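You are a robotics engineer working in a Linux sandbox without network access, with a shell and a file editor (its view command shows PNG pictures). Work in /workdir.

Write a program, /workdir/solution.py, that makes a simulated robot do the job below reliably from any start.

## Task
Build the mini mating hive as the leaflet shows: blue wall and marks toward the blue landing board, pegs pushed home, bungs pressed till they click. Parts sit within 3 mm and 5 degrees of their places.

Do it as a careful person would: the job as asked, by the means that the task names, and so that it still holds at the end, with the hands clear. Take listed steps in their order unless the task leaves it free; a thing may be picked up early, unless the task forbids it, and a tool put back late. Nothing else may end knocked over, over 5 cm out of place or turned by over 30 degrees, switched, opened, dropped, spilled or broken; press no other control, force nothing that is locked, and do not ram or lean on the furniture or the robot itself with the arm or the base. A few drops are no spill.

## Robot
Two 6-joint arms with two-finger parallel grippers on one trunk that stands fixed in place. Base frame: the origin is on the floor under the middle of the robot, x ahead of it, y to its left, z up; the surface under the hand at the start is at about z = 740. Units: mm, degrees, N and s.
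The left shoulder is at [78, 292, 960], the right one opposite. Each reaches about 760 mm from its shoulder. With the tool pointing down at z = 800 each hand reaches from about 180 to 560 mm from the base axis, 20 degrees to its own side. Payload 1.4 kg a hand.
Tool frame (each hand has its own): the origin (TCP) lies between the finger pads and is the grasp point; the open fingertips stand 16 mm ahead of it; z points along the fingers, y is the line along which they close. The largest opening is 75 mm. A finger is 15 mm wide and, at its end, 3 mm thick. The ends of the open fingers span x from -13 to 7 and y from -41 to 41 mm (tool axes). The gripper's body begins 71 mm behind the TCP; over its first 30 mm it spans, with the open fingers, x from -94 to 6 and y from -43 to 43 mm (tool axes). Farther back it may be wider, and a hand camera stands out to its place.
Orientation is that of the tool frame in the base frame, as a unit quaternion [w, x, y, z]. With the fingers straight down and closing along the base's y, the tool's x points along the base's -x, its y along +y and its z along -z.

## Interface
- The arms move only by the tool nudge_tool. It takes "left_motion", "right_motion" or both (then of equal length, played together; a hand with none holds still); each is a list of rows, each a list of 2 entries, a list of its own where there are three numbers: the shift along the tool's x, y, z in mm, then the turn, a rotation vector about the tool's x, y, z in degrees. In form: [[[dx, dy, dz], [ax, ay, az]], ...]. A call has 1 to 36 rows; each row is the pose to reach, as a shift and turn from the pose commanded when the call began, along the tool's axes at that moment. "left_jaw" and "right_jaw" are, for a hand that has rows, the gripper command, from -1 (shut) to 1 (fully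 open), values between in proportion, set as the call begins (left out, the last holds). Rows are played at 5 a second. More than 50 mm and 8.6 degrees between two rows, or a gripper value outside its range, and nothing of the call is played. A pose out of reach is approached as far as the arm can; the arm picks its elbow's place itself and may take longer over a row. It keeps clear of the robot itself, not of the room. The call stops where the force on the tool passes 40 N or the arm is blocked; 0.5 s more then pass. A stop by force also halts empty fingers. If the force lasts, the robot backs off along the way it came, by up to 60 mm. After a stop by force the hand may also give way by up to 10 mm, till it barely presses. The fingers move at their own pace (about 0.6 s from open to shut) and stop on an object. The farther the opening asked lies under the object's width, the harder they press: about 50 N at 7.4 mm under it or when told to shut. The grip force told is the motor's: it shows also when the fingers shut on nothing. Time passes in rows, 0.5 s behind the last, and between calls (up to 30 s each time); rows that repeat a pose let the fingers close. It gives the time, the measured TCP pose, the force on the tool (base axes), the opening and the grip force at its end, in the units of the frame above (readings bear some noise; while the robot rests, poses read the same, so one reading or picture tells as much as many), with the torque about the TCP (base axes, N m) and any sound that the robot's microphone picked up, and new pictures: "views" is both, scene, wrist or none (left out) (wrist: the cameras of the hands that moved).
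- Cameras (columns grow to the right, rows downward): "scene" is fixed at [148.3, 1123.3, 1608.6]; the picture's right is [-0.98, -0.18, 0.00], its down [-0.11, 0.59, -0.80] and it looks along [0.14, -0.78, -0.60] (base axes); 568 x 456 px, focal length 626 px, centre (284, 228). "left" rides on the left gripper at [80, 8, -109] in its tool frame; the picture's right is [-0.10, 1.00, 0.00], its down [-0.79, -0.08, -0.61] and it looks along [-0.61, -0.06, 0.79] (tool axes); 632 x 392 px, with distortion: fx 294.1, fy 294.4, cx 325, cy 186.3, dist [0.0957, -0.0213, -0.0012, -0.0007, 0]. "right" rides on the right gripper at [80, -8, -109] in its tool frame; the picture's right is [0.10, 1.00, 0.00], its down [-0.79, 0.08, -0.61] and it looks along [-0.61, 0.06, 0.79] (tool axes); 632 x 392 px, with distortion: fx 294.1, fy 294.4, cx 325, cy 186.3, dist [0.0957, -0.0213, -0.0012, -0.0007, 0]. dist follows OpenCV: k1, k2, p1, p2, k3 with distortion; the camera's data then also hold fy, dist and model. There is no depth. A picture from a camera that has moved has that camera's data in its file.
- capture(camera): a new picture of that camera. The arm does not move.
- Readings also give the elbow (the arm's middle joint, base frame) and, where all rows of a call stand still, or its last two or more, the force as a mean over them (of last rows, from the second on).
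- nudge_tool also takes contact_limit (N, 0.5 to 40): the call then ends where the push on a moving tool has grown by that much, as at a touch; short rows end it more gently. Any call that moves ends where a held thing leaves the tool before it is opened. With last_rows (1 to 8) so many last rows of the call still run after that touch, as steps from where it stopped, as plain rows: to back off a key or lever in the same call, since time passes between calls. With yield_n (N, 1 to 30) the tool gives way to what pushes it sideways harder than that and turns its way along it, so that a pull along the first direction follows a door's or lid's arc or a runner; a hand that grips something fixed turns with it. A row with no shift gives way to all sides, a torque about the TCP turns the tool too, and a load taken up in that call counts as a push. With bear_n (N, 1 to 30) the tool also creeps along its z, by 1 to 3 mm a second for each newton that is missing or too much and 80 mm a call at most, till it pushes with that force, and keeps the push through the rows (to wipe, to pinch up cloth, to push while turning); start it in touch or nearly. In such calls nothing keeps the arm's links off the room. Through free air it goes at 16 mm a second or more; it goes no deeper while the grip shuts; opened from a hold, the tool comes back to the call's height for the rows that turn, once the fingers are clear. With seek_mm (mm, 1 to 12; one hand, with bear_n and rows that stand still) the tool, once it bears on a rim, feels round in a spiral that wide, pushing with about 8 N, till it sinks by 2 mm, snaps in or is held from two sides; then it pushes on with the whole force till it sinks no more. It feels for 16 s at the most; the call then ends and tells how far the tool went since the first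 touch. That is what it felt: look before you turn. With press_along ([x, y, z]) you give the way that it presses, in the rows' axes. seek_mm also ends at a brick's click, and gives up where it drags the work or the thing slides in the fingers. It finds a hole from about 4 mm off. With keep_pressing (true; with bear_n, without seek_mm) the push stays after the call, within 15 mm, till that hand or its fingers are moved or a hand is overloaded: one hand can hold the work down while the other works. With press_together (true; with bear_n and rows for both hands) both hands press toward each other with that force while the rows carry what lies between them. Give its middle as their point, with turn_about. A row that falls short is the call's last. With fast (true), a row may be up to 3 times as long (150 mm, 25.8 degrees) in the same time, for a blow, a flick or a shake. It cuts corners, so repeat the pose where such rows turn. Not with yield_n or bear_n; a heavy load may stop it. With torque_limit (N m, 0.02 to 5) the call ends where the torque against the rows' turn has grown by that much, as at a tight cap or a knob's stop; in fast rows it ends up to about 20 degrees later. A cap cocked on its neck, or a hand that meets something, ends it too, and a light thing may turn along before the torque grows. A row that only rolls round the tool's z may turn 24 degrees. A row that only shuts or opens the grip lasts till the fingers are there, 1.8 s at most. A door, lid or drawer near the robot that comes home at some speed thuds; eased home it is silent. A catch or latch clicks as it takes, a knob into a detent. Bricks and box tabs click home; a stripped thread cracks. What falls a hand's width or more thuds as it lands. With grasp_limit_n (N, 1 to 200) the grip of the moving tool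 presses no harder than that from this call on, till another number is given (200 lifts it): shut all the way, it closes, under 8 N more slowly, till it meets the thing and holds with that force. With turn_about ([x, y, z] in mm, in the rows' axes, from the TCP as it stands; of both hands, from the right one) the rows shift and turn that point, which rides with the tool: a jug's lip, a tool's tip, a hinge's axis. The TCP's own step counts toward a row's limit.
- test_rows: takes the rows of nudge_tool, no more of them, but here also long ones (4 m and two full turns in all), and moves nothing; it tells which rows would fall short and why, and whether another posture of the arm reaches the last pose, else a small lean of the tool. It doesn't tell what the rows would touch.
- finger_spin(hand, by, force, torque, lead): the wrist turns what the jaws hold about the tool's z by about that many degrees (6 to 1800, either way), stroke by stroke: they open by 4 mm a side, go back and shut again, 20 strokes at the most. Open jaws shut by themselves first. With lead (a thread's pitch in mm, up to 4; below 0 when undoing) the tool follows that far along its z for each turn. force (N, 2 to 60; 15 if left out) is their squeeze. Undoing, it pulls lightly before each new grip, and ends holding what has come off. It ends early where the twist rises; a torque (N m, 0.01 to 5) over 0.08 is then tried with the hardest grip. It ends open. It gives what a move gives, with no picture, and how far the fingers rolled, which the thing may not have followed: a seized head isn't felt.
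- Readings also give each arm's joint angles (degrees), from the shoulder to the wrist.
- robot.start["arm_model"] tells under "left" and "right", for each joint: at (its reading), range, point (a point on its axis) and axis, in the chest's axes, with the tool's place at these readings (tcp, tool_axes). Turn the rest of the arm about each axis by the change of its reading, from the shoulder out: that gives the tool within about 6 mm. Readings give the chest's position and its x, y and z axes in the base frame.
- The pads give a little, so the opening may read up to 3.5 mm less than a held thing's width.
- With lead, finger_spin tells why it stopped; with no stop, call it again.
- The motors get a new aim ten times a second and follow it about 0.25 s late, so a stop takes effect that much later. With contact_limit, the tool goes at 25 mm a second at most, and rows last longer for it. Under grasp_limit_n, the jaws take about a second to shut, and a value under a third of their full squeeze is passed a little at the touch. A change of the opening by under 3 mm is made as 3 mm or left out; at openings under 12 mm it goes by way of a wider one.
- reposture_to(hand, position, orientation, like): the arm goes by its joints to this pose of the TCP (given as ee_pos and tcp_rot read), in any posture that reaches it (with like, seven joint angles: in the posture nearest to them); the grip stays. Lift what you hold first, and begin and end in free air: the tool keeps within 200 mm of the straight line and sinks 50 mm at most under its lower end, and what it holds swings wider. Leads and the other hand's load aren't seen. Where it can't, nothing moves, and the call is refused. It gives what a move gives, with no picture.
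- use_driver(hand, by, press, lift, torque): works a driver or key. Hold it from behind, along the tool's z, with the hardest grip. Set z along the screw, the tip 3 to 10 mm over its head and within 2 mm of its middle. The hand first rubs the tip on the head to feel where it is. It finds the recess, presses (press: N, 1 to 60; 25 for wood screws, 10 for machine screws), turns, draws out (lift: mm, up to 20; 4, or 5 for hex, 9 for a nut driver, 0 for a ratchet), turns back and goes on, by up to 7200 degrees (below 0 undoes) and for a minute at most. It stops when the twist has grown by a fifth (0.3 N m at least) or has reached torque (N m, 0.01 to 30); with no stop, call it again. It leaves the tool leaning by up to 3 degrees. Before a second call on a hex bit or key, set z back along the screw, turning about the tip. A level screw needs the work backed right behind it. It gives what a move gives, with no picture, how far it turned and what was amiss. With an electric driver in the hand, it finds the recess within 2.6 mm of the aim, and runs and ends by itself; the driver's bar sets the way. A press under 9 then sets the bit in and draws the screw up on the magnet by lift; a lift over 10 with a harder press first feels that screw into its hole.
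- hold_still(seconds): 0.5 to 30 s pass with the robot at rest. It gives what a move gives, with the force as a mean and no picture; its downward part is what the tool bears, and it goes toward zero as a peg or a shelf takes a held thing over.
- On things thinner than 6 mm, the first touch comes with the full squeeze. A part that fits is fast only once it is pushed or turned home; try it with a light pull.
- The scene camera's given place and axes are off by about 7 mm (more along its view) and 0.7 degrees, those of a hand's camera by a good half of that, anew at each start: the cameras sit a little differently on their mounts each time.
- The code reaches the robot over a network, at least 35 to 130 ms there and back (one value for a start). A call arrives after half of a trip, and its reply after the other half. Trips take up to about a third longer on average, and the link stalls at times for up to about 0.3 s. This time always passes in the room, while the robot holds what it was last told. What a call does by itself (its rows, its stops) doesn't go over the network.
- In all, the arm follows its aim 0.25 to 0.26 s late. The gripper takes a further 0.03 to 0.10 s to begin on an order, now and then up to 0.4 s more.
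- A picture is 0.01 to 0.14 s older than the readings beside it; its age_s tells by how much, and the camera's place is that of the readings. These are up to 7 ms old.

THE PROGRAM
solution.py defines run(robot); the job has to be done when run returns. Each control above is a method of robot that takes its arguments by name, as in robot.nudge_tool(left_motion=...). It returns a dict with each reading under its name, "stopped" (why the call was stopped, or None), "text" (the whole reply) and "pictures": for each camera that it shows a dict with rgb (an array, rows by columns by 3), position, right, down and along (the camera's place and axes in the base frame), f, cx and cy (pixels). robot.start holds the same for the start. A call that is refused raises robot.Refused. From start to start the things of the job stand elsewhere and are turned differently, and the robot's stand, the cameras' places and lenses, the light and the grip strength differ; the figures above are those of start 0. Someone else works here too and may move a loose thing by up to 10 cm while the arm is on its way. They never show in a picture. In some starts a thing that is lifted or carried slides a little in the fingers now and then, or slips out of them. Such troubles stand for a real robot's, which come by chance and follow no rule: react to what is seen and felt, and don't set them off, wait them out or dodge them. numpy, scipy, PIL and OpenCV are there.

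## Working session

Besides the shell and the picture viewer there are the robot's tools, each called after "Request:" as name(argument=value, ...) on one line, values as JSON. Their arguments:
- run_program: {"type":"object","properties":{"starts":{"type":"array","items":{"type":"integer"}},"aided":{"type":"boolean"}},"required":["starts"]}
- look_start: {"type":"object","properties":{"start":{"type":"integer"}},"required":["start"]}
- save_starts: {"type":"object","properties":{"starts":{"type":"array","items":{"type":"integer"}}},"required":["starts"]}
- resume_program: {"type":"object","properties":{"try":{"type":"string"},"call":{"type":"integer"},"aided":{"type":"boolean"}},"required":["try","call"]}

Start 0 reads:
t: 0.0
left_ee_pos: [286.0, 177.8, 1009.8]
left_tcp_rot: [0.003, 0.006, 1.0, 0.004]
left_wrist_force: [-0.1, -0.5, 0.6]
left_ft_torque: [-0.01, 0.0, 0.01]
left_gripper_width: 74.9
left_gripper_force: 0.0
left_joint angles: [24.8, 5.5, 0.0, 92.0, 82.4, 90.6, 24.2]
left_elbow: [101.1, 280.9, 1223.2]
right_ee_pos: [279.7, -435.9, 952.3]
right_tcp_rot: [-0.012, 0.008, 1.0, -0.001]
right_wrist_force: [0.2, -0.5, -0.3]
right_ft_torque: [-0.01, 0.0, -0.04]
right_gripper_width: 74.9
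right_gripper_force: 0.1
right_joint angles: [-26.9, 6.8, 0.0, 104.0, 70.3, 90.7, -26.1]
right_elbow: [106.0, -322.9, 1222.0]
chest position: [-0.1, -0.0, 959.9]
chest axes: [[1.0, -0.0004, 0.0], [0.0004, 1.0, 0.0], [0.0, 0.0, 1.0]]
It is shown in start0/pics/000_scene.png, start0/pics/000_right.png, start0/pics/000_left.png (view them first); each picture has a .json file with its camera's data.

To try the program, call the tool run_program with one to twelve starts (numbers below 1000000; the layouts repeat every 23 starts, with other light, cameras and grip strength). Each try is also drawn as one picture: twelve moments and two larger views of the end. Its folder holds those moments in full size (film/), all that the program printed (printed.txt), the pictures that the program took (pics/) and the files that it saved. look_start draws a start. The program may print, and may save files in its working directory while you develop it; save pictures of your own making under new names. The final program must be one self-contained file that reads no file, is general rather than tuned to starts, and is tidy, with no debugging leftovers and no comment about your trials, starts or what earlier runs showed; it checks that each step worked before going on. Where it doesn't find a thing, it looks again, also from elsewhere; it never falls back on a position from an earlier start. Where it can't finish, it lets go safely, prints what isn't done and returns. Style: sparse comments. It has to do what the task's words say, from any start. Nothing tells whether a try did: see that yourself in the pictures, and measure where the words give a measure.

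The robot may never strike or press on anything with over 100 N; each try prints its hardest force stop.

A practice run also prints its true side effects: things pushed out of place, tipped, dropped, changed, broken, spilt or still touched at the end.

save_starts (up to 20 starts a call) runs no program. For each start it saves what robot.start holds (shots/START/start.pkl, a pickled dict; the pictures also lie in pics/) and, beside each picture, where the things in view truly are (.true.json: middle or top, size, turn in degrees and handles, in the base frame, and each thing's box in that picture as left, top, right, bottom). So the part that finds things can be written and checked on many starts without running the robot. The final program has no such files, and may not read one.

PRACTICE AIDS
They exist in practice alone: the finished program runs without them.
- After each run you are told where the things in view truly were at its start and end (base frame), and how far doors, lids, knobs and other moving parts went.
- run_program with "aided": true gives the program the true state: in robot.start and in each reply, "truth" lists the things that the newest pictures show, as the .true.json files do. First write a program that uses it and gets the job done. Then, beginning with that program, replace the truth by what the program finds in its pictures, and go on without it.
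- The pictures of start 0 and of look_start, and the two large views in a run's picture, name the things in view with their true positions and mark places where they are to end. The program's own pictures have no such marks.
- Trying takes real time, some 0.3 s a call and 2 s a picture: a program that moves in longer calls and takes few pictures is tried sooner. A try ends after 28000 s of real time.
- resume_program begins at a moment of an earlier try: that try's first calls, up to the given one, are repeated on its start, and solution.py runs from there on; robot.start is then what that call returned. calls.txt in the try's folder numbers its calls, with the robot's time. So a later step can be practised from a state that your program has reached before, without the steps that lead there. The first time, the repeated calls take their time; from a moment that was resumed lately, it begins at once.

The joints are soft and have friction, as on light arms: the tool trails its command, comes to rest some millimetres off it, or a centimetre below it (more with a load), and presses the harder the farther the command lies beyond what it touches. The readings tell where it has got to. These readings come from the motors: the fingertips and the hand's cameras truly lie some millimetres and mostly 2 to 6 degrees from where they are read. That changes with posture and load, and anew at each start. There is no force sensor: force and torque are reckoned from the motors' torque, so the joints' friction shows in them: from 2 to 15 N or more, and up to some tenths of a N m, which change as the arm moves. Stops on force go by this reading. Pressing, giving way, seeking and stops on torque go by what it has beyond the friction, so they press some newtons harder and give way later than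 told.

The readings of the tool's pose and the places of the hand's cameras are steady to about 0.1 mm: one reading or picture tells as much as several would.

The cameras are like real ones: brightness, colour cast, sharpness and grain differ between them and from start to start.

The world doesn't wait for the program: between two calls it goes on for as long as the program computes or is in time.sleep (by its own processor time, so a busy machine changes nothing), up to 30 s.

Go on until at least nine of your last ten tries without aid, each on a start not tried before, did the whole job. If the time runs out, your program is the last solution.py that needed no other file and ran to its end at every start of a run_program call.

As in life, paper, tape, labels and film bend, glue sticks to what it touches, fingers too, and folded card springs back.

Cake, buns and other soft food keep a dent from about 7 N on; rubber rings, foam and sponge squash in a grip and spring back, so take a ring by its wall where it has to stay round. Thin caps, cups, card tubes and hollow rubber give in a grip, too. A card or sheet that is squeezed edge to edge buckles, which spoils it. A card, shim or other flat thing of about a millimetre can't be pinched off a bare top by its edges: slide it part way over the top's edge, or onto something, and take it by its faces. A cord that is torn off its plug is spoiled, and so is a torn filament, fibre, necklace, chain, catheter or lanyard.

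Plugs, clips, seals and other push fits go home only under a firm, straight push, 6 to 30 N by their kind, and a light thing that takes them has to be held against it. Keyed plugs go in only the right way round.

```bash
cd /workdir; ls -laR . | head -50; cat start0/pics/*.json; nproc; free -g; python3 -c "import numpy, scipy, cv2, PIL; print(numpy.__version__, scipy.__version__, cv2.__version__, PIL.__version__)"; python3 --version; pip list 2>/dev/null
```

```text
.:
total 16
drwxr-xr-x  4 agent agent 4096 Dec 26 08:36 .
drwxr-xr-x 22 root  root  4096 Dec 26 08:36 ..
drwxr-xr-x  2 agent agent 4096 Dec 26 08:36 pics
drwxr-xr-x  3 agent agent 4096 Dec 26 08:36 start0

./pics:
total 8
drwxr-xr-x 2 agent agent 4096 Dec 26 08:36 .
drwxr-xr-x 4 agent agent 4096 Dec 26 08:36 ..

./start0:
total 12
drwxr-xr-x 3 agent agent 4096 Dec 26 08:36 .
drwxr-xr-x 4 agent agent 4096 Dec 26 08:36 ..
drwxr-xr-x 2 agent agent 4096 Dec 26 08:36 pics

./start0/pics:
total 1132
drwxr-xr-x 2 agent agent   4096 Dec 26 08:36 .
drwxr-xr-x 3 agent agent   4096 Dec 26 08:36 ..
-rw-r--r-- 1 agent agent    276 Jan  1  1970 000_left.json
-rw-r--r-- 1 agent agent 364346 Jan  1  1970 000_left.png
-rw-r--r-- 1 agent agent    277 Jan  1  1970 000_right.json
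-rw-r--r-- 1 agent agent 324109 Jan  1  1970 000_right.png
-rw-r--r-- 1 agent agent    198 Jan  1  1970 000_scene.json
-rw-r--r-- 1 agent agent 444192 Jan  1  1970 000_scene.png
{"position": [204.9, 185.8, 1118.1], "right": [0.1089, 0.994, 0.0087], "down": [0.7823, -0.0911, 0.6161], "along": [0.6133, -0.0603, -0.7876], "f": 294.1, "cx": 325.0, "cy": 186.3, "fy": 294.4, "dist": [0.0957, -0.0213, -0.0012, -0.0007, 0], "model": "radial", "age_s": 0.029}{"position": [202.4, -442.6, 1062.8], "right": [-0.082, 0.9966, -0.0007], "down": [0.8014, 0.0664, 0.5944], "along": [0.5925, 0.0481, -0.8041], "f": 294.1, "cx": 325.0, "cy": 186.3, "fy": 294.4, "dist": [0.0957, -0.0213, -0.0012, -0.0007, 0], "model": "radial", "age_s": 0.019}{"position": [148.3, 1123.3, 1608.6], "right": [-0.9841, -0.1778, 0.0], "down": [-0.1074, 0.5944, -0.7969], "along": [0.1417, -0.7842, -0.6041], "f": 626.4, "cx": 284.0, "cy": 228.0, "age_s": 0.077}2
               total        used        free      shared  buff/cache   available
Mem:               3           0           3           0           0           3
Swap:              0           0           0
2.3.5 1.16.1 4.12.0 12.3.0
Python 3.13.15
```

View /workdir/start0/pics/000_scene.png

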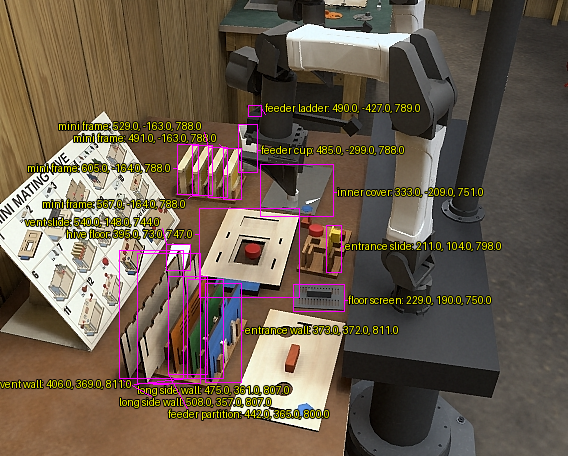

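View /workdir/start0/pics/000_right.png

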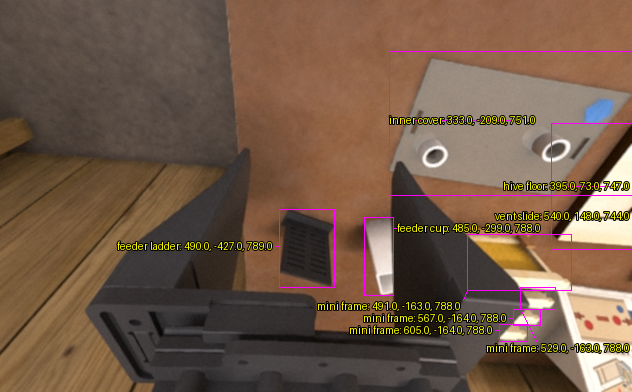

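View /workdir/start0/pics/000_left.png

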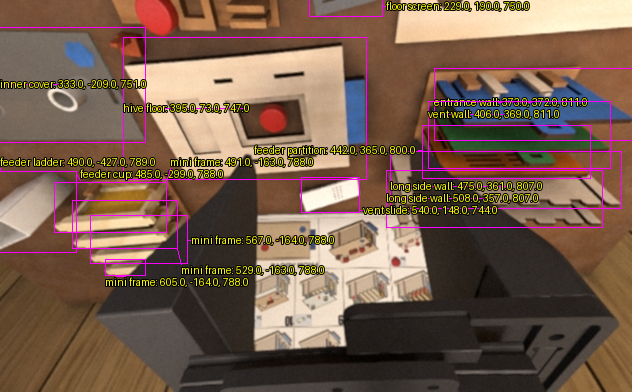

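Request:
save_starts(starts=[0,1,2,3,4,5,6,7,8,9,10,11,12,13,14,15,16,17,18,19])

```text
shots/0: start.pkl, pics/000_scene.true.json, pics/000_right.true.json, pics/000_left.true.json
shots/1: start.pkl, pics/000_scene.true.json, pics/000_right.true.json, pics/000_left.true.json
shots/2: start.pkl, pics/000_scene.true.json, pics/000_right.true.json, pics/000_left.true.json
shots/3: start.pkl, pics/000_scene.true.json, pics/000_right.true.json, pics/000_left.true.json
shots/4: start.pkl, pics/000_scene.true.json, pics/000_right.true.json, pics/000_left.true.json
shots/5: start.pkl, pics/000_scene.true.json, pics/000_right.true.json, pics/000_left.true.json
shots/6: start.pkl, pics/000_scene.true.json, pics/000_right.true.json, pics/000_left.true.json
shots/7: start.pkl, pics/000_scene.true.json, pics/000_right.true.json, pics/000_left.true.json
shots/8: start.pkl, pics/000_scene.true.json, pics/000_right.true.json, pics/000_left.true.json
shots/9: start.pkl, pics/000_scene.true.json, pics/000_right.true.json, pics/000_left.true.json
shots/10: start.pkl, pics/000_scene.true.json, pics/000_right.true.json, pics/000_left.true.json
shots/11: start.pkl, pics/000_scene.true.json, pics/000_right.true.json, pics/000_left.true.json
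shots/12: start.pkl, pics/000_scene.true.json, pics/000_right.true.json, pics/000_left.true.json
shots/13: start.pkl, pics/000_scene.true.json, pics/000_right.true.json, pics/000_left.true.json
shots/14: start.pkl, pics/000_scene.true.json, pics/000_right.true.json, pics/000_left.true.json
shots/15: start.pkl, pics/000_scene.true.json, pics/000_right.true.json, pics/000_left.true.json
shots/16: start.pkl, pics/000_scene.true.json, pics/000_right.true.json, pics/000_left.true.json
shots/17: start.pkl, pics/000_scene.true.json, pics/000_right.true.json, pics/000_left.true.json
shots/18: start.pkl, pics/000_scene.true.json, pics/000_right.true.json, pics/000_left.true.json
shots/19: start.pkl, pics/000_scene.true.json, pics/000_right.true.json, pics/000_left.true.json
```

Request:
look_start(start=1)

```text
t: 0.0
left_ee_pos: [300.9, 254.6, 953.7]
left_tcp_rot: [-0.002, 0.002, 1.0, -0.007]
left_wrist_force: [-0.4, 0.8, -0.3]
left_ft_torque: [0.01, -0.02, 0.01]
left_gripper_width: 75.0
left_gripper_force: 0.1
left_joint angles: [8.6, 3.9, 0.0, 106.5, 69.6, 89.2, 8.3]
left_elbow: [97.8, 294.0, 1223.0]
right_ee_pos: [270.5, -11.4, 981.7]
right_tcp_rot: [0.003, -0.011, 1.0, 0.001]
right_wrist_force: [0.2, -0.8, 0.4]
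right_ft_torque: [0.01, -0.01, 0.01]
right_gripper_width: 75.0
right_gripper_force: 0.2
right_joint angles: [48.7, 25.4, 0.0, 72.9, 81.4, 90.1, 47.4]
right_elbow: [148.1, -200.0, 1198.2]
chest position: [0.1, -0.0, 960.0]
chest axes: [[1.0, -0.0004, 0.0], [0.0004, 1.0, 0.0], [0.0, 0.0, 1.0]]
pictures: runs/002_start1/pics/000_scene.png, runs/002_start1/pics/000_right.png, runs/002_start1/pics/000_left.png
```

```bash
cd /workdir; ls -R shots/0 runs; for f in shots/0/pics/*.true.json; do echo $f; cat $f; echo; done; python3 -c "
import pickle
d=pickle.load(open('shots/0/start.pkl','rb'))
for k,v in d.items():
    if k=='pictures':
        for c,p in v.items(): print(c,{kk:(vv if kk!='rgb' else vv.shape) for kk,vv in p.items()})
    else: print(k,repr(v))
"
```

```text
runs:
002_start1

runs/002_start1:
pics

runs/002_start1/pics:
000_left.json
000_left.png
000_right.json
000_right.png
000_scene.json
000_scene.png

shots/0:
pics
start.pkl

shots/0/pics:
000_left.json
000_left.png
000_left.true.json
000_right.json
000_right.png
000_right.true.json
000_scene.json
000_scene.png
000_scene.true.json
shots/0/pics/000_left.true.json
{"time_s": 0.0, "things": [{"name": "hive floor", "centre": [395.0, 73.0, 747.0], "size": [275.0, 170.0, 15.0], "yaw": -91.0, "tilt": 0, "foot_top_z": [740.0, 755.0], "box": [123, 37, 366, 179]}, {"name": "long side wall", "centre": [475.0, 361.0, 807.0], "size": [236.0, 5.0, 114.0], "yaw": -96.0, "tilt": 0, "foot_top_z": [750.0, 863.0], "box": [390, 151, 621, 208]}, {"name": "long side wall", "centre": [508.0, 357.0, 807.0], "size": [236.0, 5.0, 114.0], "yaw": -96.0, "tilt": 0, "foot_top_z": [750.0, 863.0], "box": [386, 170, 602, 227]}, {"name": "entrance wall", "centre": [373.0, 372.0, 811.0], "size": [151.0, 12.0, 123.0], "yaw": -96.0, "tilt": 0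, "foot_top_z": [750.0, 873.0], "box": [434, 68, 635, 140]}, {"name": "vent wall", "centre": [406.0, 369.0, 811.0], "size": [151.0, 12.0, 123.0], "yaw": -96.0, "tilt": 0, "foot_top_z": [750.0, 873.0], "box": [428, 101, 610, 168]}, {"name": "feeder partition", "centre": [442.0, 365.0, 800.0], "size": [151.0, 5.0, 100.0], "yaw": -96.0, "tilt": 0, "foot_top_z": [750.0, 850.0], "box": [422, 125, 590, 178]}, {"name": "floor screen", "centre": [229.0, 190.0, 750.0], "size": [100.0, 70.0, 20.0], "yaw": 6.0, "tilt": 0, "foot_top_z": [740.0, 760.0], "box": [309, -22, 382, 16]}, {"name": "feeder cup", "centre": [485.0, -299.0, 788.0], "size": [82.0, 39.0, 97.0], "yaw": -70.0, "tilt": 0, "foot_top_z": [740.0, 837.0], "box": [-26, 171, 76, 252]}, {"name": "feeder ladder", "centre": [490.0, -427.0, 789.0], "size": [72.0, 30.0, 99.0], "yaw": 71.0, "tilt": 0, "foot_top_z": [740.0, 839.0], "box": [-26, 192, -3, 219]}, {"name": "mini frame", "centre": [491.0, -163.0, 788.0], "size": [131.0, 18.0, 76.0], "yaw": -91.0, "tilt": 0, "foot_top_z": [750.0, 826.0], "box": [54, 182, 166, 232]}, {"name": "mini frame", "centre": [529.0, -163.0, 788.0], "size": [131.0, 18.0, 76.0], "yaw": -91.0, "tilt": 0, "foot_top_z": [750.0, 826.0], "box": [72, 200, 177, 248]}, {"name": "mini frame", "centre": [567.0, -164.0, 788.0], "size": [131.0, 18.0, 76.0], "yaw": -91.0, "tilt": 0, "foot_top_z": [750.0, 826.0], "box": [90, 215, 187, 263]}, {"name": "mini frame", "centre": [605.0, -164.0, 788.0], "size": [131.0, 18.0, 76.0], "yaw": -91.0, "tilt": 0, "foot_top_z": [750.0, 826.0], "box": [105, 259, 145, 275]}, {"name": "entrance slide", "centre": [211.0, 104.0, 798.0], "size": [40.0, 20.0, 96.0], "yaw": -96.0, "tilt": 1, "foot_top_z": [750.0, 846.0]}, {"name": "vent slide", "centre": [540.0, 148.0, 744.0], "size":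 [40.0, 20.0, 96.0], "yaw": 4.0, "tilt": 77, "foot_top_z": [723.0, 765.0], "box": [301, 177, 359, 212]}, {"name": "inner cover", "centre": [333.0, -209.0, 751.0], "size": [226.0, 135.0, 23.0], "yaw": -95.0, "tilt": 0, "foot_top_z": [740.0, 763.0], "box": [-29, 27, 145, 142]}]}
shots/0/pics/000_right.true.json
{"time_s": 0.0, "things": [{"name": "hive floor", "centre": [395.0, 73.0, 747.0], "size": [275.0, 170.0, 15.0], "yaw": -91.0, "tilt": 0, "foot_top_z": [740.0, 755.0], "box": [551, 123, 675, 249]}, {"name": "long side wall", "centre": [475.0, 361.0, 807.0], "size": [236.0, 5.0, 114.0], "yaw": -96.0, "tilt": 0, "foot_top_z": [750.0, 863.0]}, {"name": "long side wall", "centre": [508.0, 357.0, 807.0], "size": [236.0, 5.0, 114.0], "yaw": -96.0, "tilt": 0, "foot_top_z": [750.0, 863.0]}, {"name": "entrance wall", "centre": [373.0, 372.0, 811.0], "size": [151.0, 12.0, 123.0], "yaw": -96.0, "tilt": 0, "foot_top_z": [750.0, 873.0]}, {"name": "vent wall", "centre": [406.0, 369.0, 811.0], "size": [151.0, 12.0, 123.0], "yaw": -96.0, "tilt": 0, "foot_top_z": [750.0, 873.0]}, {"name": "feeder partition", "centre": [442.0, 365.0, 800.0], "size": [151.0, 5.0, 100.0], "yaw": -96.0, "tilt": 0, "foot_top_z": [750.0, 850.0]}, {"name": "floor screen", "centre": [229.0, 190.0, 750.0], "size": [100.0, 70.0, 20.0], "yaw": 6.0, "tilt": 0, "foot_top_z": [740.0, 760.0]}, {"name": "feeder cup", "centre": [485.0, -299.0, 788.0], "size": [82.0, 39.0, 97.0], "yaw": -70.0, "tilt": 0, "foot_top_z": [740.0, 837.0], "box": [364, 217, 393, 295]}, {"name": "feeder ladder", "centre": [490.0, -427.0, 789.0], "size": [72.0, 30.0, 99.0], "yaw": 71.0, "tilt": 0, "foot_top_z": [740.0, 839.0], "box": [279, 209, 334, 287]}, {"name": "mini frame", "centre": [491.0, -163.0, 788.0], "size": [131.0, 18.0, 76.0], "yaw":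 -91.0, "tilt": 0, "foot_top_z": [750.0, 826.0], "box": [467, 234, 571, 290]}, {"name": "mini frame", "centre": [529.0, -163.0, 788.0], "size": [131.0, 18.0, 76.0], "yaw": -91.0, "tilt": 0, "foot_top_z": [750.0, 826.0], "box": [520, 287, 555, 309]}, {"name": "mini frame", "centre": [567.0, -164.0, 788.0], "size": [131.0, 18.0, 76.0], "yaw": -91.0, "tilt": 0, "foot_top_z": [750.0, 826.0], "box": [513, 309, 540, 325]}, {"name": "mini frame", "centre": [605.0, -164.0, 788.0], "size": [131.0, 18.0, 76.0], "yaw": -91.0, "tilt": 0, "foot_top_z": [750.0, 826.0], "box": [499, 324, 527, 341]}, {"name": "entrance slide", "centre": [211.0, 104.0, 798.0], "size": [40.0, 20.0, 96.0], "yaw": -96.0, "tilt": 1, "foot_top_z": [750.0, 846.0]}, {"name": "vent slide", "centre": [540.0, 148.0, 744.0], "size": [40.0, 20.0, 96.0], "yaw": 4.0, "tilt": 77, "foot_top_z": [723.0, 765.0], "box": [634, 267, 676, 292]}, {"name": "inner cover", "centre": [333.0, -209.0, 751.0], "size": [226.0, 135.0, 23.0], "yaw": -95.0, "tilt": 0, "foot_top_z": [740.0, 763.0], "box": [389, 51, 634, 195]}]}
shots/0/pics/000_scene.true.json
{"time_s": 0.0, "things": [{"name": "hive floor", "centre": [395.0, 73.0, 747.0], "size": [275.0, 170.0, 15.0], "yaw": -91.0, "tilt": 0, "foot_top_z": [740.0, 755.0], "box": [199, 208, 299, 297]}, {"name": "long side wall", "centre": [475.0, 361.0, 807.0], "size": [236.0, 5.0, 114.0], "yaw": -96.0, "tilt": 0, "foot_top_z": [750.0, 863.0], "box": [137, 253, 200, 383]}, {"name": "long side wall", "centre": [508.0, 357.0, 807.0], "size": [236.0, 5.0, 114.0], "yaw": -96.0, "tilt": 0, "foot_top_z": [750.0, 863.0], "box": [119, 250, 183, 378]}, {"name": "entrance wall", "centre": [373.0, 372.0, 811.0], "size": [151.0, 12.0, 123.0], "yaw": -96.0, "tilt": 0, "foot_top_z": [750.0, 873.0], "box":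 [205, 283, 241, 382]}, {"name": "vent wall", "centre": [406.0, 369.0, 811.0], "size": [151.0, 12.0, 123.0], "yaw": -96.0, "tilt": 0, "foot_top_z": [750.0, 873.0], "box": [187, 279, 223, 378]}, {"name": "feeder partition", "centre": [442.0, 365.0, 800.0], "size": [151.0, 5.0, 100.0], "yaw": -96.0, "tilt": 0, "foot_top_z": [750.0, 850.0], "box": [168, 276, 207, 374]}, {"name": "floor screen", "centre": [229.0, 190.0, 750.0], "size": [100.0, 70.0, 20.0], "yaw": 6.0, "tilt": 0, "foot_top_z": [740.0, 760.0], "box": [293, 284, 344, 311]}, {"name": "feeder cup", "centre": [485.0, -299.0, 788.0], "size": [82.0, 39.0, 97.0], "yaw": -70.0, "tilt": 0, "foot_top_z": [740.0, 837.0], "box": [238, 124, 257, 172]}, {"name": "feeder ladder", "centre": [490.0, -427.0, 789.0], "size": [72.0, 30.0, 99.0], "yaw": 71.0, "tilt": 0, "foot_top_z": [740.0, 839.0], "box": [248, 105, 261, 116]}, {"name": "mini frame", "centre": [491.0, -163.0, 788.0], "size": [131.0, 18.0, 76.0], "yaw": -91.0, "tilt": 0, "foot_top_z": [750.0, 826.0], "box": [223, 148, 241, 199]}, {"name": "mini frame", "centre": [529.0, -163.0, 788.0], "size": [131.0, 18.0, 76.0], "yaw": -91.0, "tilt": 0, "foot_top_z": [750.0, 826.0], "box": [208, 147, 227, 197]}, {"name": "mini frame", "centre": [567.0, -164.0, 788.0], "size": [131.0, 18.0, 76.0], "yaw": -91.0, "tilt": 0, "foot_top_z": [750.0, 826.0], "box": [192, 145, 212, 195]}, {"name": "mini frame", "centre": [605.0, -164.0, 788.0], "size": [131.0, 18.0, 76.0], "yaw": -91.0, "tilt": 0, "foot_top_z": [750.0, 826.0], "box": [177, 144, 198, 194]}, {"name": "entrance slide", "centre": [211.0, 104.0, 798.0], "size": [40.0, 20.0, 96.0], "yaw": -96.0, "tilt": 1, "foot_top_z": [750.0, 846.0], "box": [326, 225, 341, 272]}, {"name": "vent slide", "centre": [540.0, 148.0, 744.0], "size":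 [40.0, 20.0, 96.0], "yaw": 4.0, "tilt": 77, "foot_top_z": [723.0, 765.0], "box": [166, 244, 190, 270]}, {"name": "inner cover", "centre": [333.0, -209.0, 751.0], "size": [226.0, 135.0, 23.0], "yaw": -95.0, "tilt": 0, "foot_top_z": [740.0, 763.0], "box": [260, 164, 333, 216]}]}
stopped None
text 't: 0.0\nleft_ee_pos: [286.0, 177.8, 1009.8]\nleft_tcp_rot: [0.003, 0.006, 1.0, 0.004]\nleft_wrist_force: [-0.1, -0.5, 0.6]\nleft_ft_torque: [-0.01, 0.0, 0.01]\nleft_gripper_width: 74.9\nleft_gripper_force: 0.0\nleft_joint angles: [24.8, 5.5, 0.0, 92.0, 82.4, 90.6, 24.2]\nleft_elbow: [101.1, 280.9, 1223.2]\nright_ee_pos: [279.7, -435.9, 952.3]\nright_tcp_rot: [-0.012, 0.008, 1.0, -0.001]\nright_wrist_force: [0.2, -0.5, -0.3]\nright_ft_torque: [-0.01, 0.0, -0.04]\nright_gripper_width: 74.9\nright_gripper_force: 0.1\nright_joint angles: [-26.9, 6.8, 0.0, 104.0, 70.3, 90.7, -26.1]\nright_elbow: [106.0, -322.9, 1222.0]\nchest position: [-0.1, -0.0, 959.9]\nchest axes: [[1.0, -0.0004, 0.0], [0.0004, 1.0, 0.0], [0.0, 0.0, 1.0]]'
t 0.0
left_ee_pos [286.0, 177.8, 1009.8]
left_tcp_rot [0.003, 0.006, 1.0, 0.004]
left_wrist_force [-0.1, -0.5, 0.6]
left_ft_torque [-0.01, 0.0, 0.01]
left_gripper_width 74.9
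left_gripper_force 0.0
left_joint angles [24.8, 5.5, 0.0, 92.0, 82.4, 90.6, 24.2]
left_elbow [101.1, 280.9, 1223.2]
right_ee_pos [279.7, -435.9, 952.3]
right_tcp_rot [-0.012, 0.008, 1.0, -0.001]
right_wrist_force [0.2, -0.5, -0.3]
right_ft_torque [-0.01, 0.0, -0.04]
right_gripper_width 74.9
right_gripper_force 0.1
right_joint angles [-26.9, 6.8, 0.0, 104.0, 70.3, 90.7, -26.1]
right_elbow [106.0, -322.9, 1222.0]
chest position [-0.1, -0.0, 959.9]
chest axes [[1.0, -0.0004, 0.0], [0.0004, 1.0, 0.0], [0.0, 0.0, 1.0]]
scene {'position': array([ 148.3, 1123.3, 1608.6]), 'right': array([-0.9841, -0.1778,  0.    ]), 'down': array([-0.1074,  0.5944, -0.7969]), 'along': array([ 0.1417, -0.7842, -0.6041]), 'f': 626.4, 'cx': 284.0, 'cy': 228.0, 'age_s': 0.077, 'rgb': (456, 568, 3)}
right {'position': array([ 202.4, -442.6, 1062.8]), 'right': array([-8.200e-02,  9.966e-01, -7.000e-04]), 'down': array([0.8014, 0.0664, 0.5944]), 'along': array([ 0.5925,  0.0481, -0.8041]), 'f': 294.1, 'cx': 325.0, 'cy': 186.3, 'fy': 294.4, 'dist': array([ 0.0957, -0.0213, -0.0012, -0.0007,  0.    ]), 'model': 'radial', 'age_s': 0.019, 'rgb': (392, 632, 3)}
left {'position': array([ 204.9,  185.8, 1118.1]), 'right': array([0.1089, 0.994 , 0.0087]), 'down': array([ 0.7823, -0.0911,  0.6161]), 'along': array([ 0.6133, -0.0603, -0.7876]), 'f': 294.1, 'cx': 325.0, 'cy': 186.3, 'fy': 294.4, 'dist': array([ 0.0957, -0.0213, -0.0012, -0.0007,  0.    ]), 'model': 'radial', 'age_s': 0.029, 'rgb': (392, 632, 3)}
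arm_model {'left': {'at': [24.79, 5.46, 0.0, 92.0, 82.43, 90.58, 24.16], 'range': [[-148.0, 173.0], [-88.0, 118.0], [0.0, 0.0], [2.0, 175.0], [-88.0, 88.0], [2.0, 178.0], [-118.0, 118.0]], 'point': [[60.0, 300.0, -40.9], [78.1, 291.6, 0.0], [78.1, 291.6, 0.0], [101.0, 281.1, 262.8], [328.6, 175.9, 290.5], [364.6, 159.3, 216.5], [328.9, 176.2, 181.2]], 'axis': [[0.0, 0.0, -1.0], [0.4193, 0.9078, 0.0], [0.0, 0.0, 0.0], [0.4193, 0.9078, 0.0], [0.4193, 0.9078, 0.0], [0.9078, -0.4193, 0.0019], [-0.006, -0.0084, 0.9999]], 'slides': [False, False, False, False, False, False, False], 'tcp': [285.7, 177.8, 49.9], 'tool_axes': [[-0.9999, 0.011, -0.0059], [0.0109, 0.9999, 0.0084], [0.006, 0.0084, -0.9999]]}, 'right': {'at': [-26.93, 6.78, 0.0, 103.96, 70.32, 90.68, -26.06], 'range': [[-148.0, 173.0], [-88.0, 118.0], [0.0, 0.0], [2.0, 175.0], [-88.0, 88.0], [2.0, 178.0], [-118.0, 118.0]], 'point': [[60.0, -300.0, -40.9], [77.8, -309.0, 0.0], [77.8, -309.0, 0.0], [105.6, -323.2, 262.2], [328.9, -436.5, 231.5], [362.8, -453.8, 156.8], [326.8, -436.0, 122.2]], 'axis': [[0.0, 0.0, 1.0], [0.4529, 0.8916, 0.0], [0.0, 0.0, 0.0], [0.4529, 0.8916, 0.0], [0.4529, 0.8916, 0.0], [-0.8914, 0.4528, 0.0187], [-0.0221, -0.0022, -0.9998]], 'slides': [False, False, False, False, False, False, False], 'tcp': [280.0, -435.6, -7.8], 'tool_axes': [[-0.9996, 0.015, 0.022], [0.015, 0.9999, -0.0025], [-0.0221, -0.0022, -0.9998]]}}
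```

View /workdir/runs/002_start1/pics/000_scene.png

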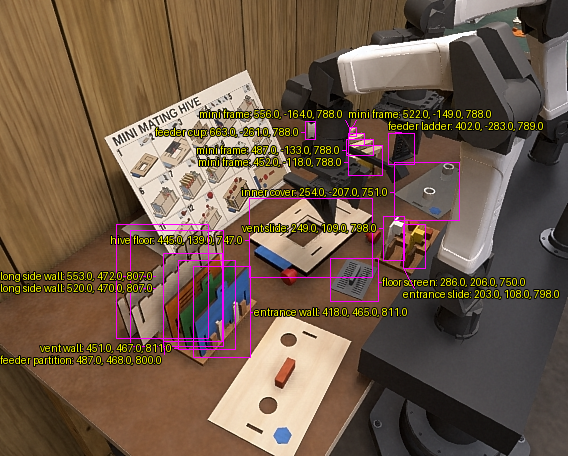

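```bash
cd /workdir; mkdir -p v; cat > up.py <<'E'
import sys,cv2
src,dst=sys.argv[1:3]
im=cv2.imread(src)
s=float(sys.argv[3]) if len(sys.argv)>3 else 2
if len(sys.argv)>4:
    x0,y0,x1,y1=map(int,sys.argv[4:8]); im=im[y0:y1,x0:x1]
cv2.imwrite(dst,cv2.resize(im,None,fx=s,fy=s,interpolation=cv2.INTER_CUBIC))
E
python3 up.py shots/0/pics/000_scene.png v/a.png 3 0 90 400 456; python3 up.py shots/1/pics/000_scene.png v/b.png 3 80 50 480 456
python3 - <<'E'
import cv2,numpy as np
for k in range(2):
    ims=[cv2.imread(f'shots/{i}/pics/000_scene.png') for i in range(2+k*9,11+k*9)]
    ims=[cv2.resize(i,(568,456)) for i in ims]
    cv2.imwrite(f'v/m{k}.png',np.vstack([np.hstack(ims[r*3:r*3+3]) for r in range(3)]))
E
```

```text
(no output)
```

View /workdir/v/a.png

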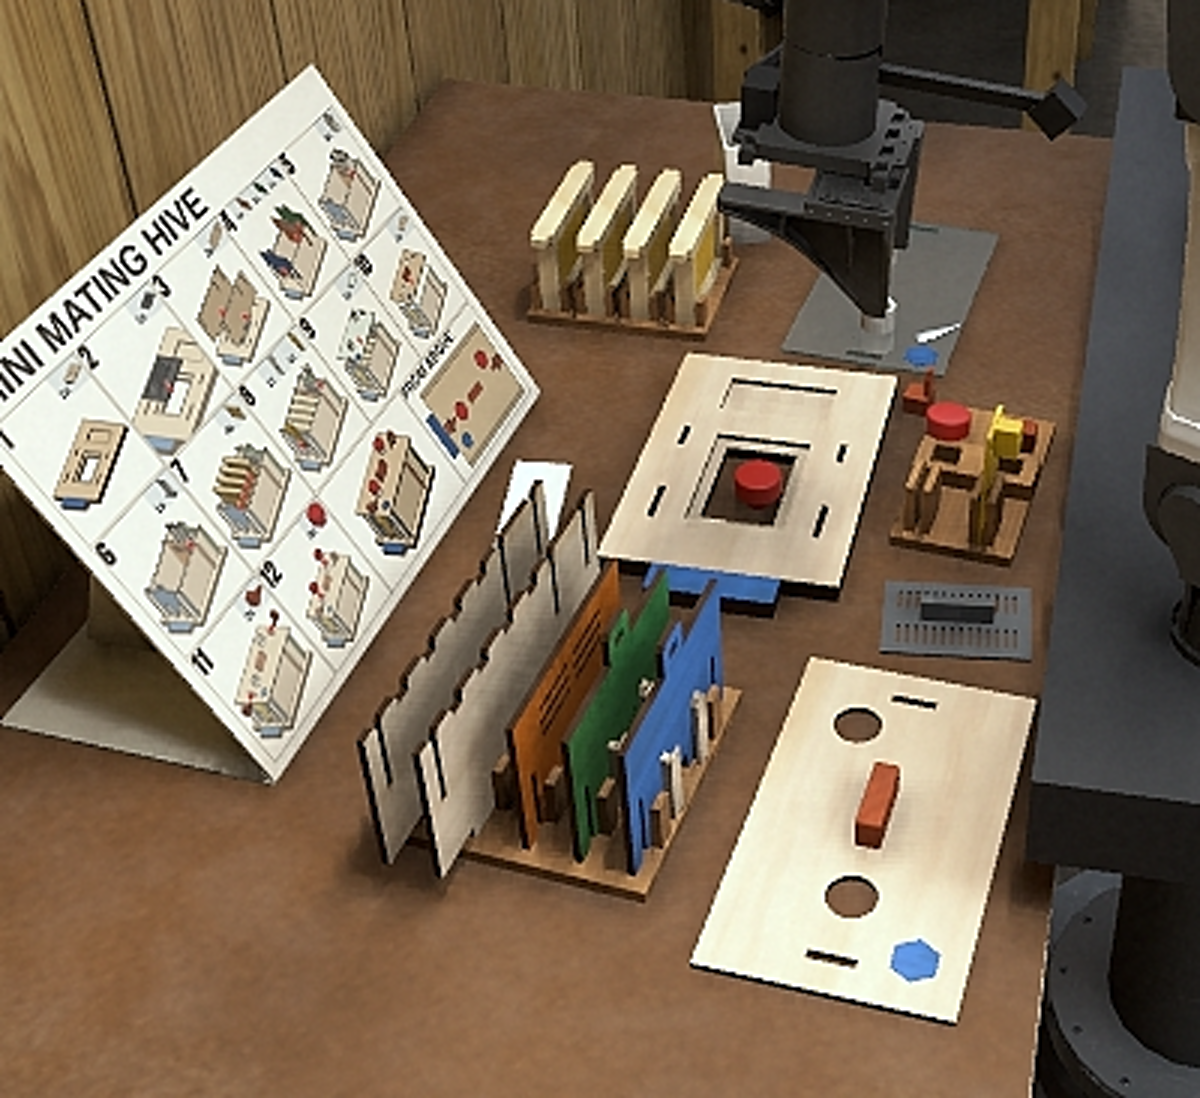

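View /workdir/v/b.png

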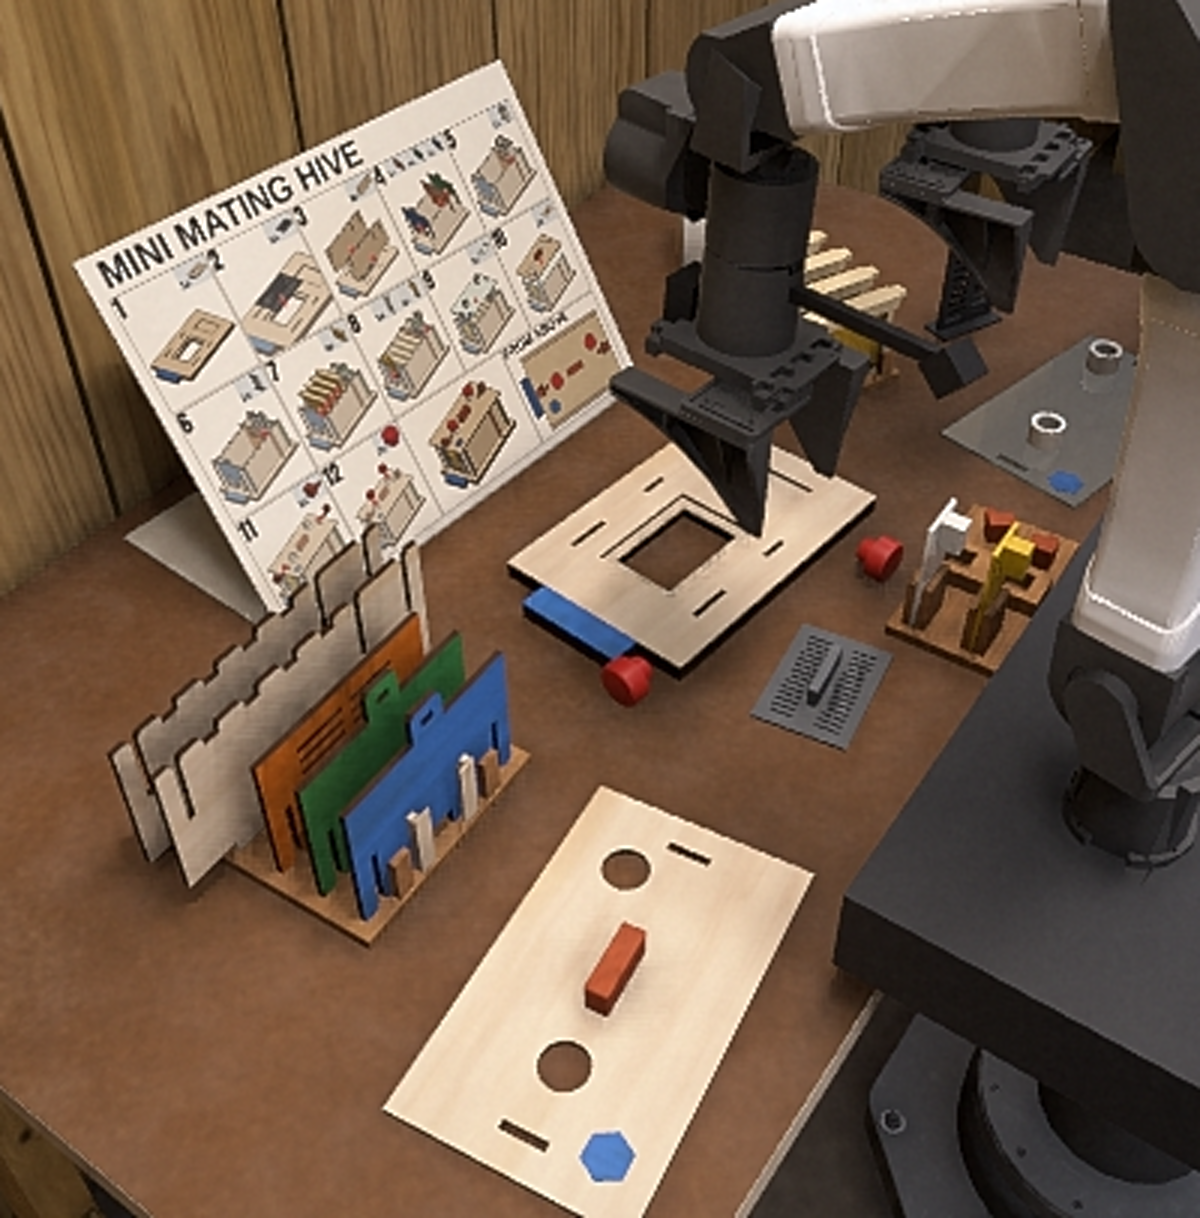

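View /workdir/v/m0.png

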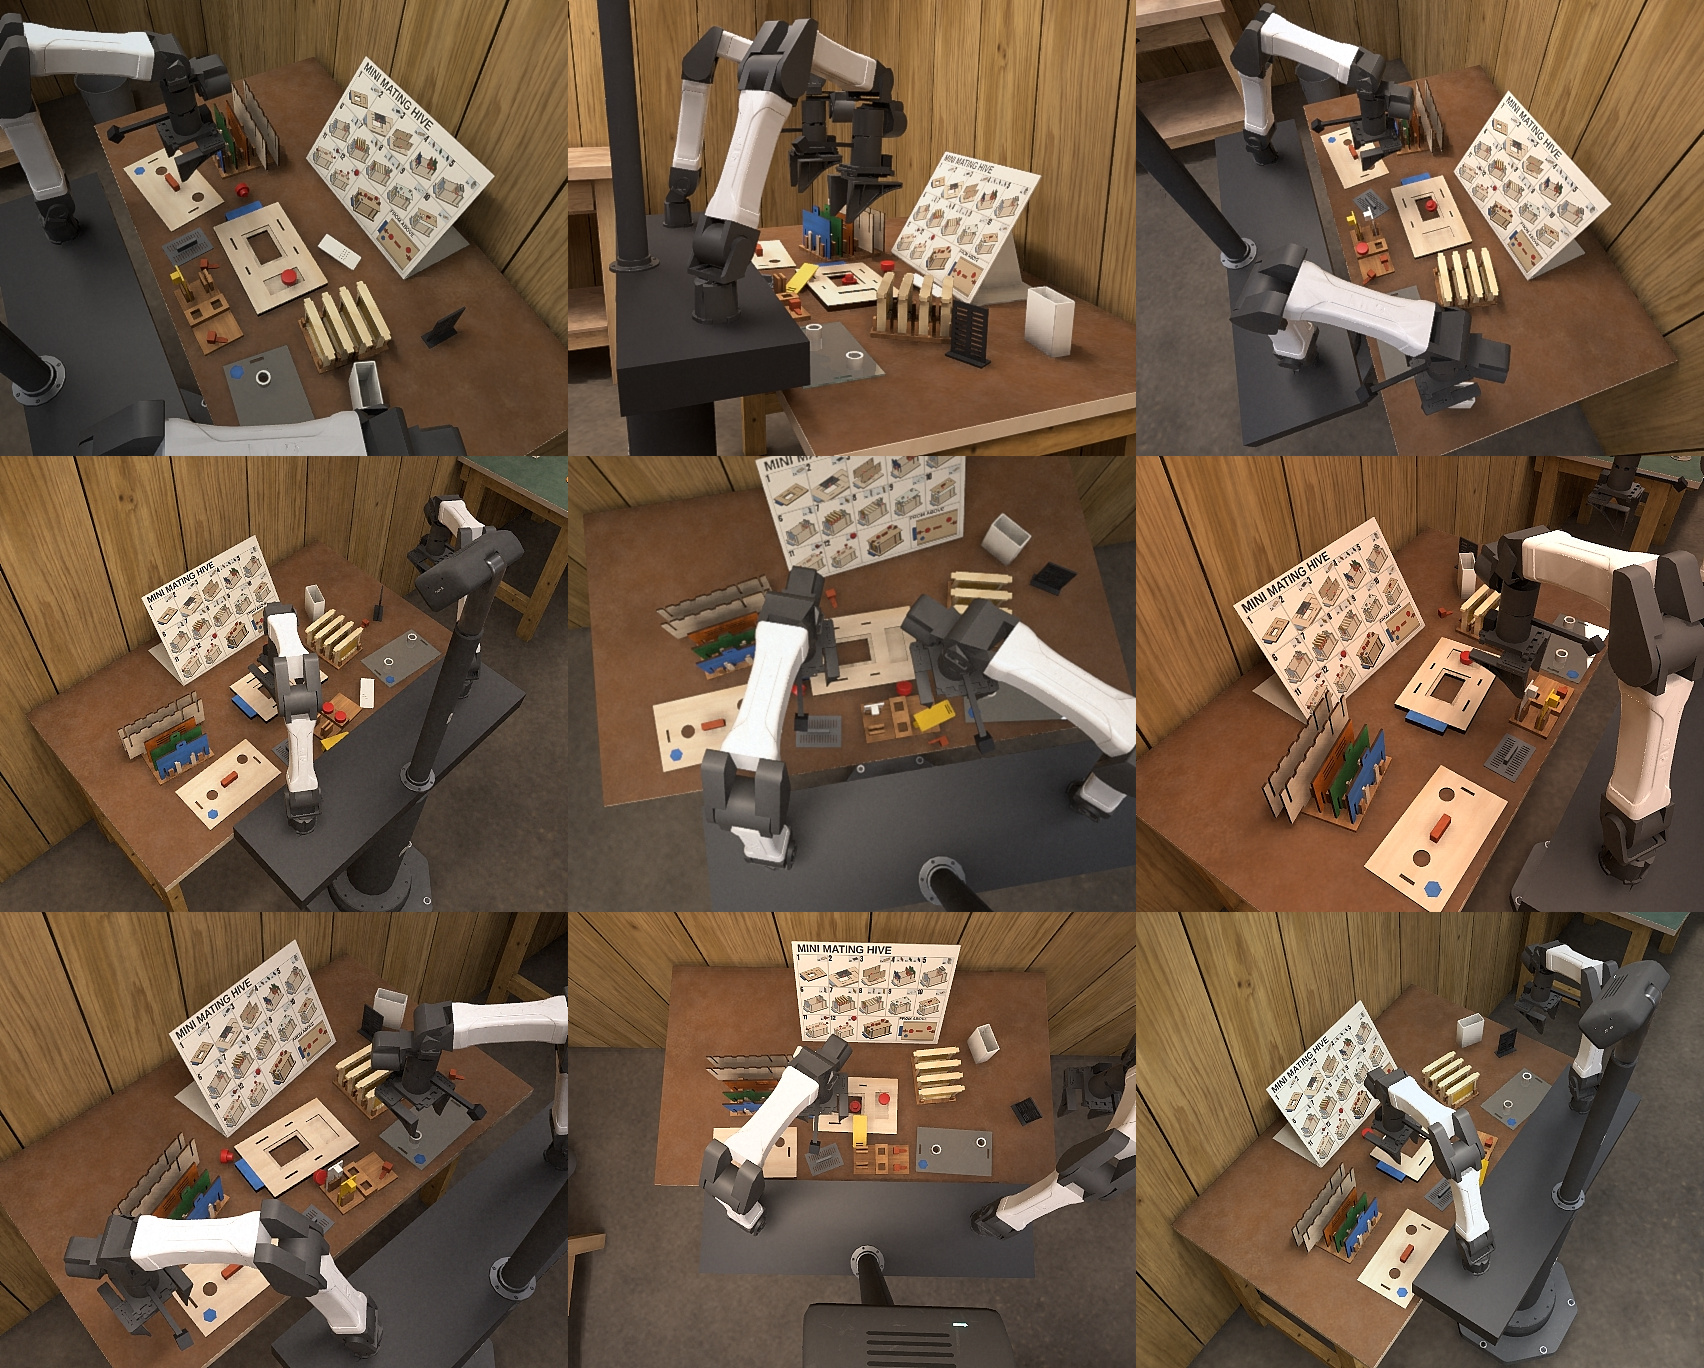

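Request:
save_starts(starts=[20,21,22,23,24,25,26,27,28,29,30,31,32,33,34,35,36,37,38,39])

```text
shots/20: start.pkl, pics/000_scene.true.json, pics/000_right.true.json, pics/000_left.true.json
shots/21: start.pkl, pics/000_scene.true.json, pics/000_right.true.json, pics/000_left.true.json
shots/22: start.pkl, pics/000_scene.true.json, pics/000_right.true.json, pics/000_left.true.json
shots/23: start.pkl, pics/000_scene.true.json, pics/000_right.true.json, pics/000_left.true.json
shots/24: start.pkl, pics/000_scene.true.json, pics/000_right.true.json, pics/000_left.true.json
shots/25: start.pkl, pics/000_scene.true.json, pics/000_right.true.json, pics/000_left.true.json
shots/26: start.pkl, pics/000_scene.true.json, pics/000_right.true.json, pics/000_left.true.json
shots/27: start.pkl, pics/000_scene.true.json, pics/000_right.true.json, pics/000_left.true.json
shots/28: start.pkl, pics/000_scene.true.json, pics/000_right.true.json, pics/000_left.true.json
shots/29: start.pkl, pics/000_scene.true.json, pics/000_right.true.json, pics/000_left.true.json
shots/30: start.pkl, pics/000_scene.true.json, pics/000_right.true.json, pics/000_left.true.json
shots/31: start.pkl, pics/000_scene.true.json, pics/000_right.true.json, pics/000_left.true.json
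shots/32: start.pkl, pics/000_scene.true.json, pics/000_right.true.json, pics/000_left.true.json
shots/33: start.pkl, pics/000_scene.true.json, pics/000_right.true.json, pics/000_left.true.json
shots/34: start.pkl, pics/000_scene.true.json, pics/000_right.true.json, pics/000_left.true.json
shots/35: start.pkl, pics/000_scene.true.json, pics/000_right.true.json, pics/000_left.true.json
shots/36: start.pkl, pics/000_scene.true.json, pics/000_right.true.json, pics/000_left.true.json
shots/37: start.pkl, pics/000_scene.true.json, pics/000_right.true.json, pics/000_left.true.json
shots/38: start.pkl, pics/000_scene.true.json, pics/000_right.true.json, pics/000_left.true.json
shots/39: start.pkl, pics/000_scene.true.json, pics/000_right.true.json, pics/000_left.true.json
```

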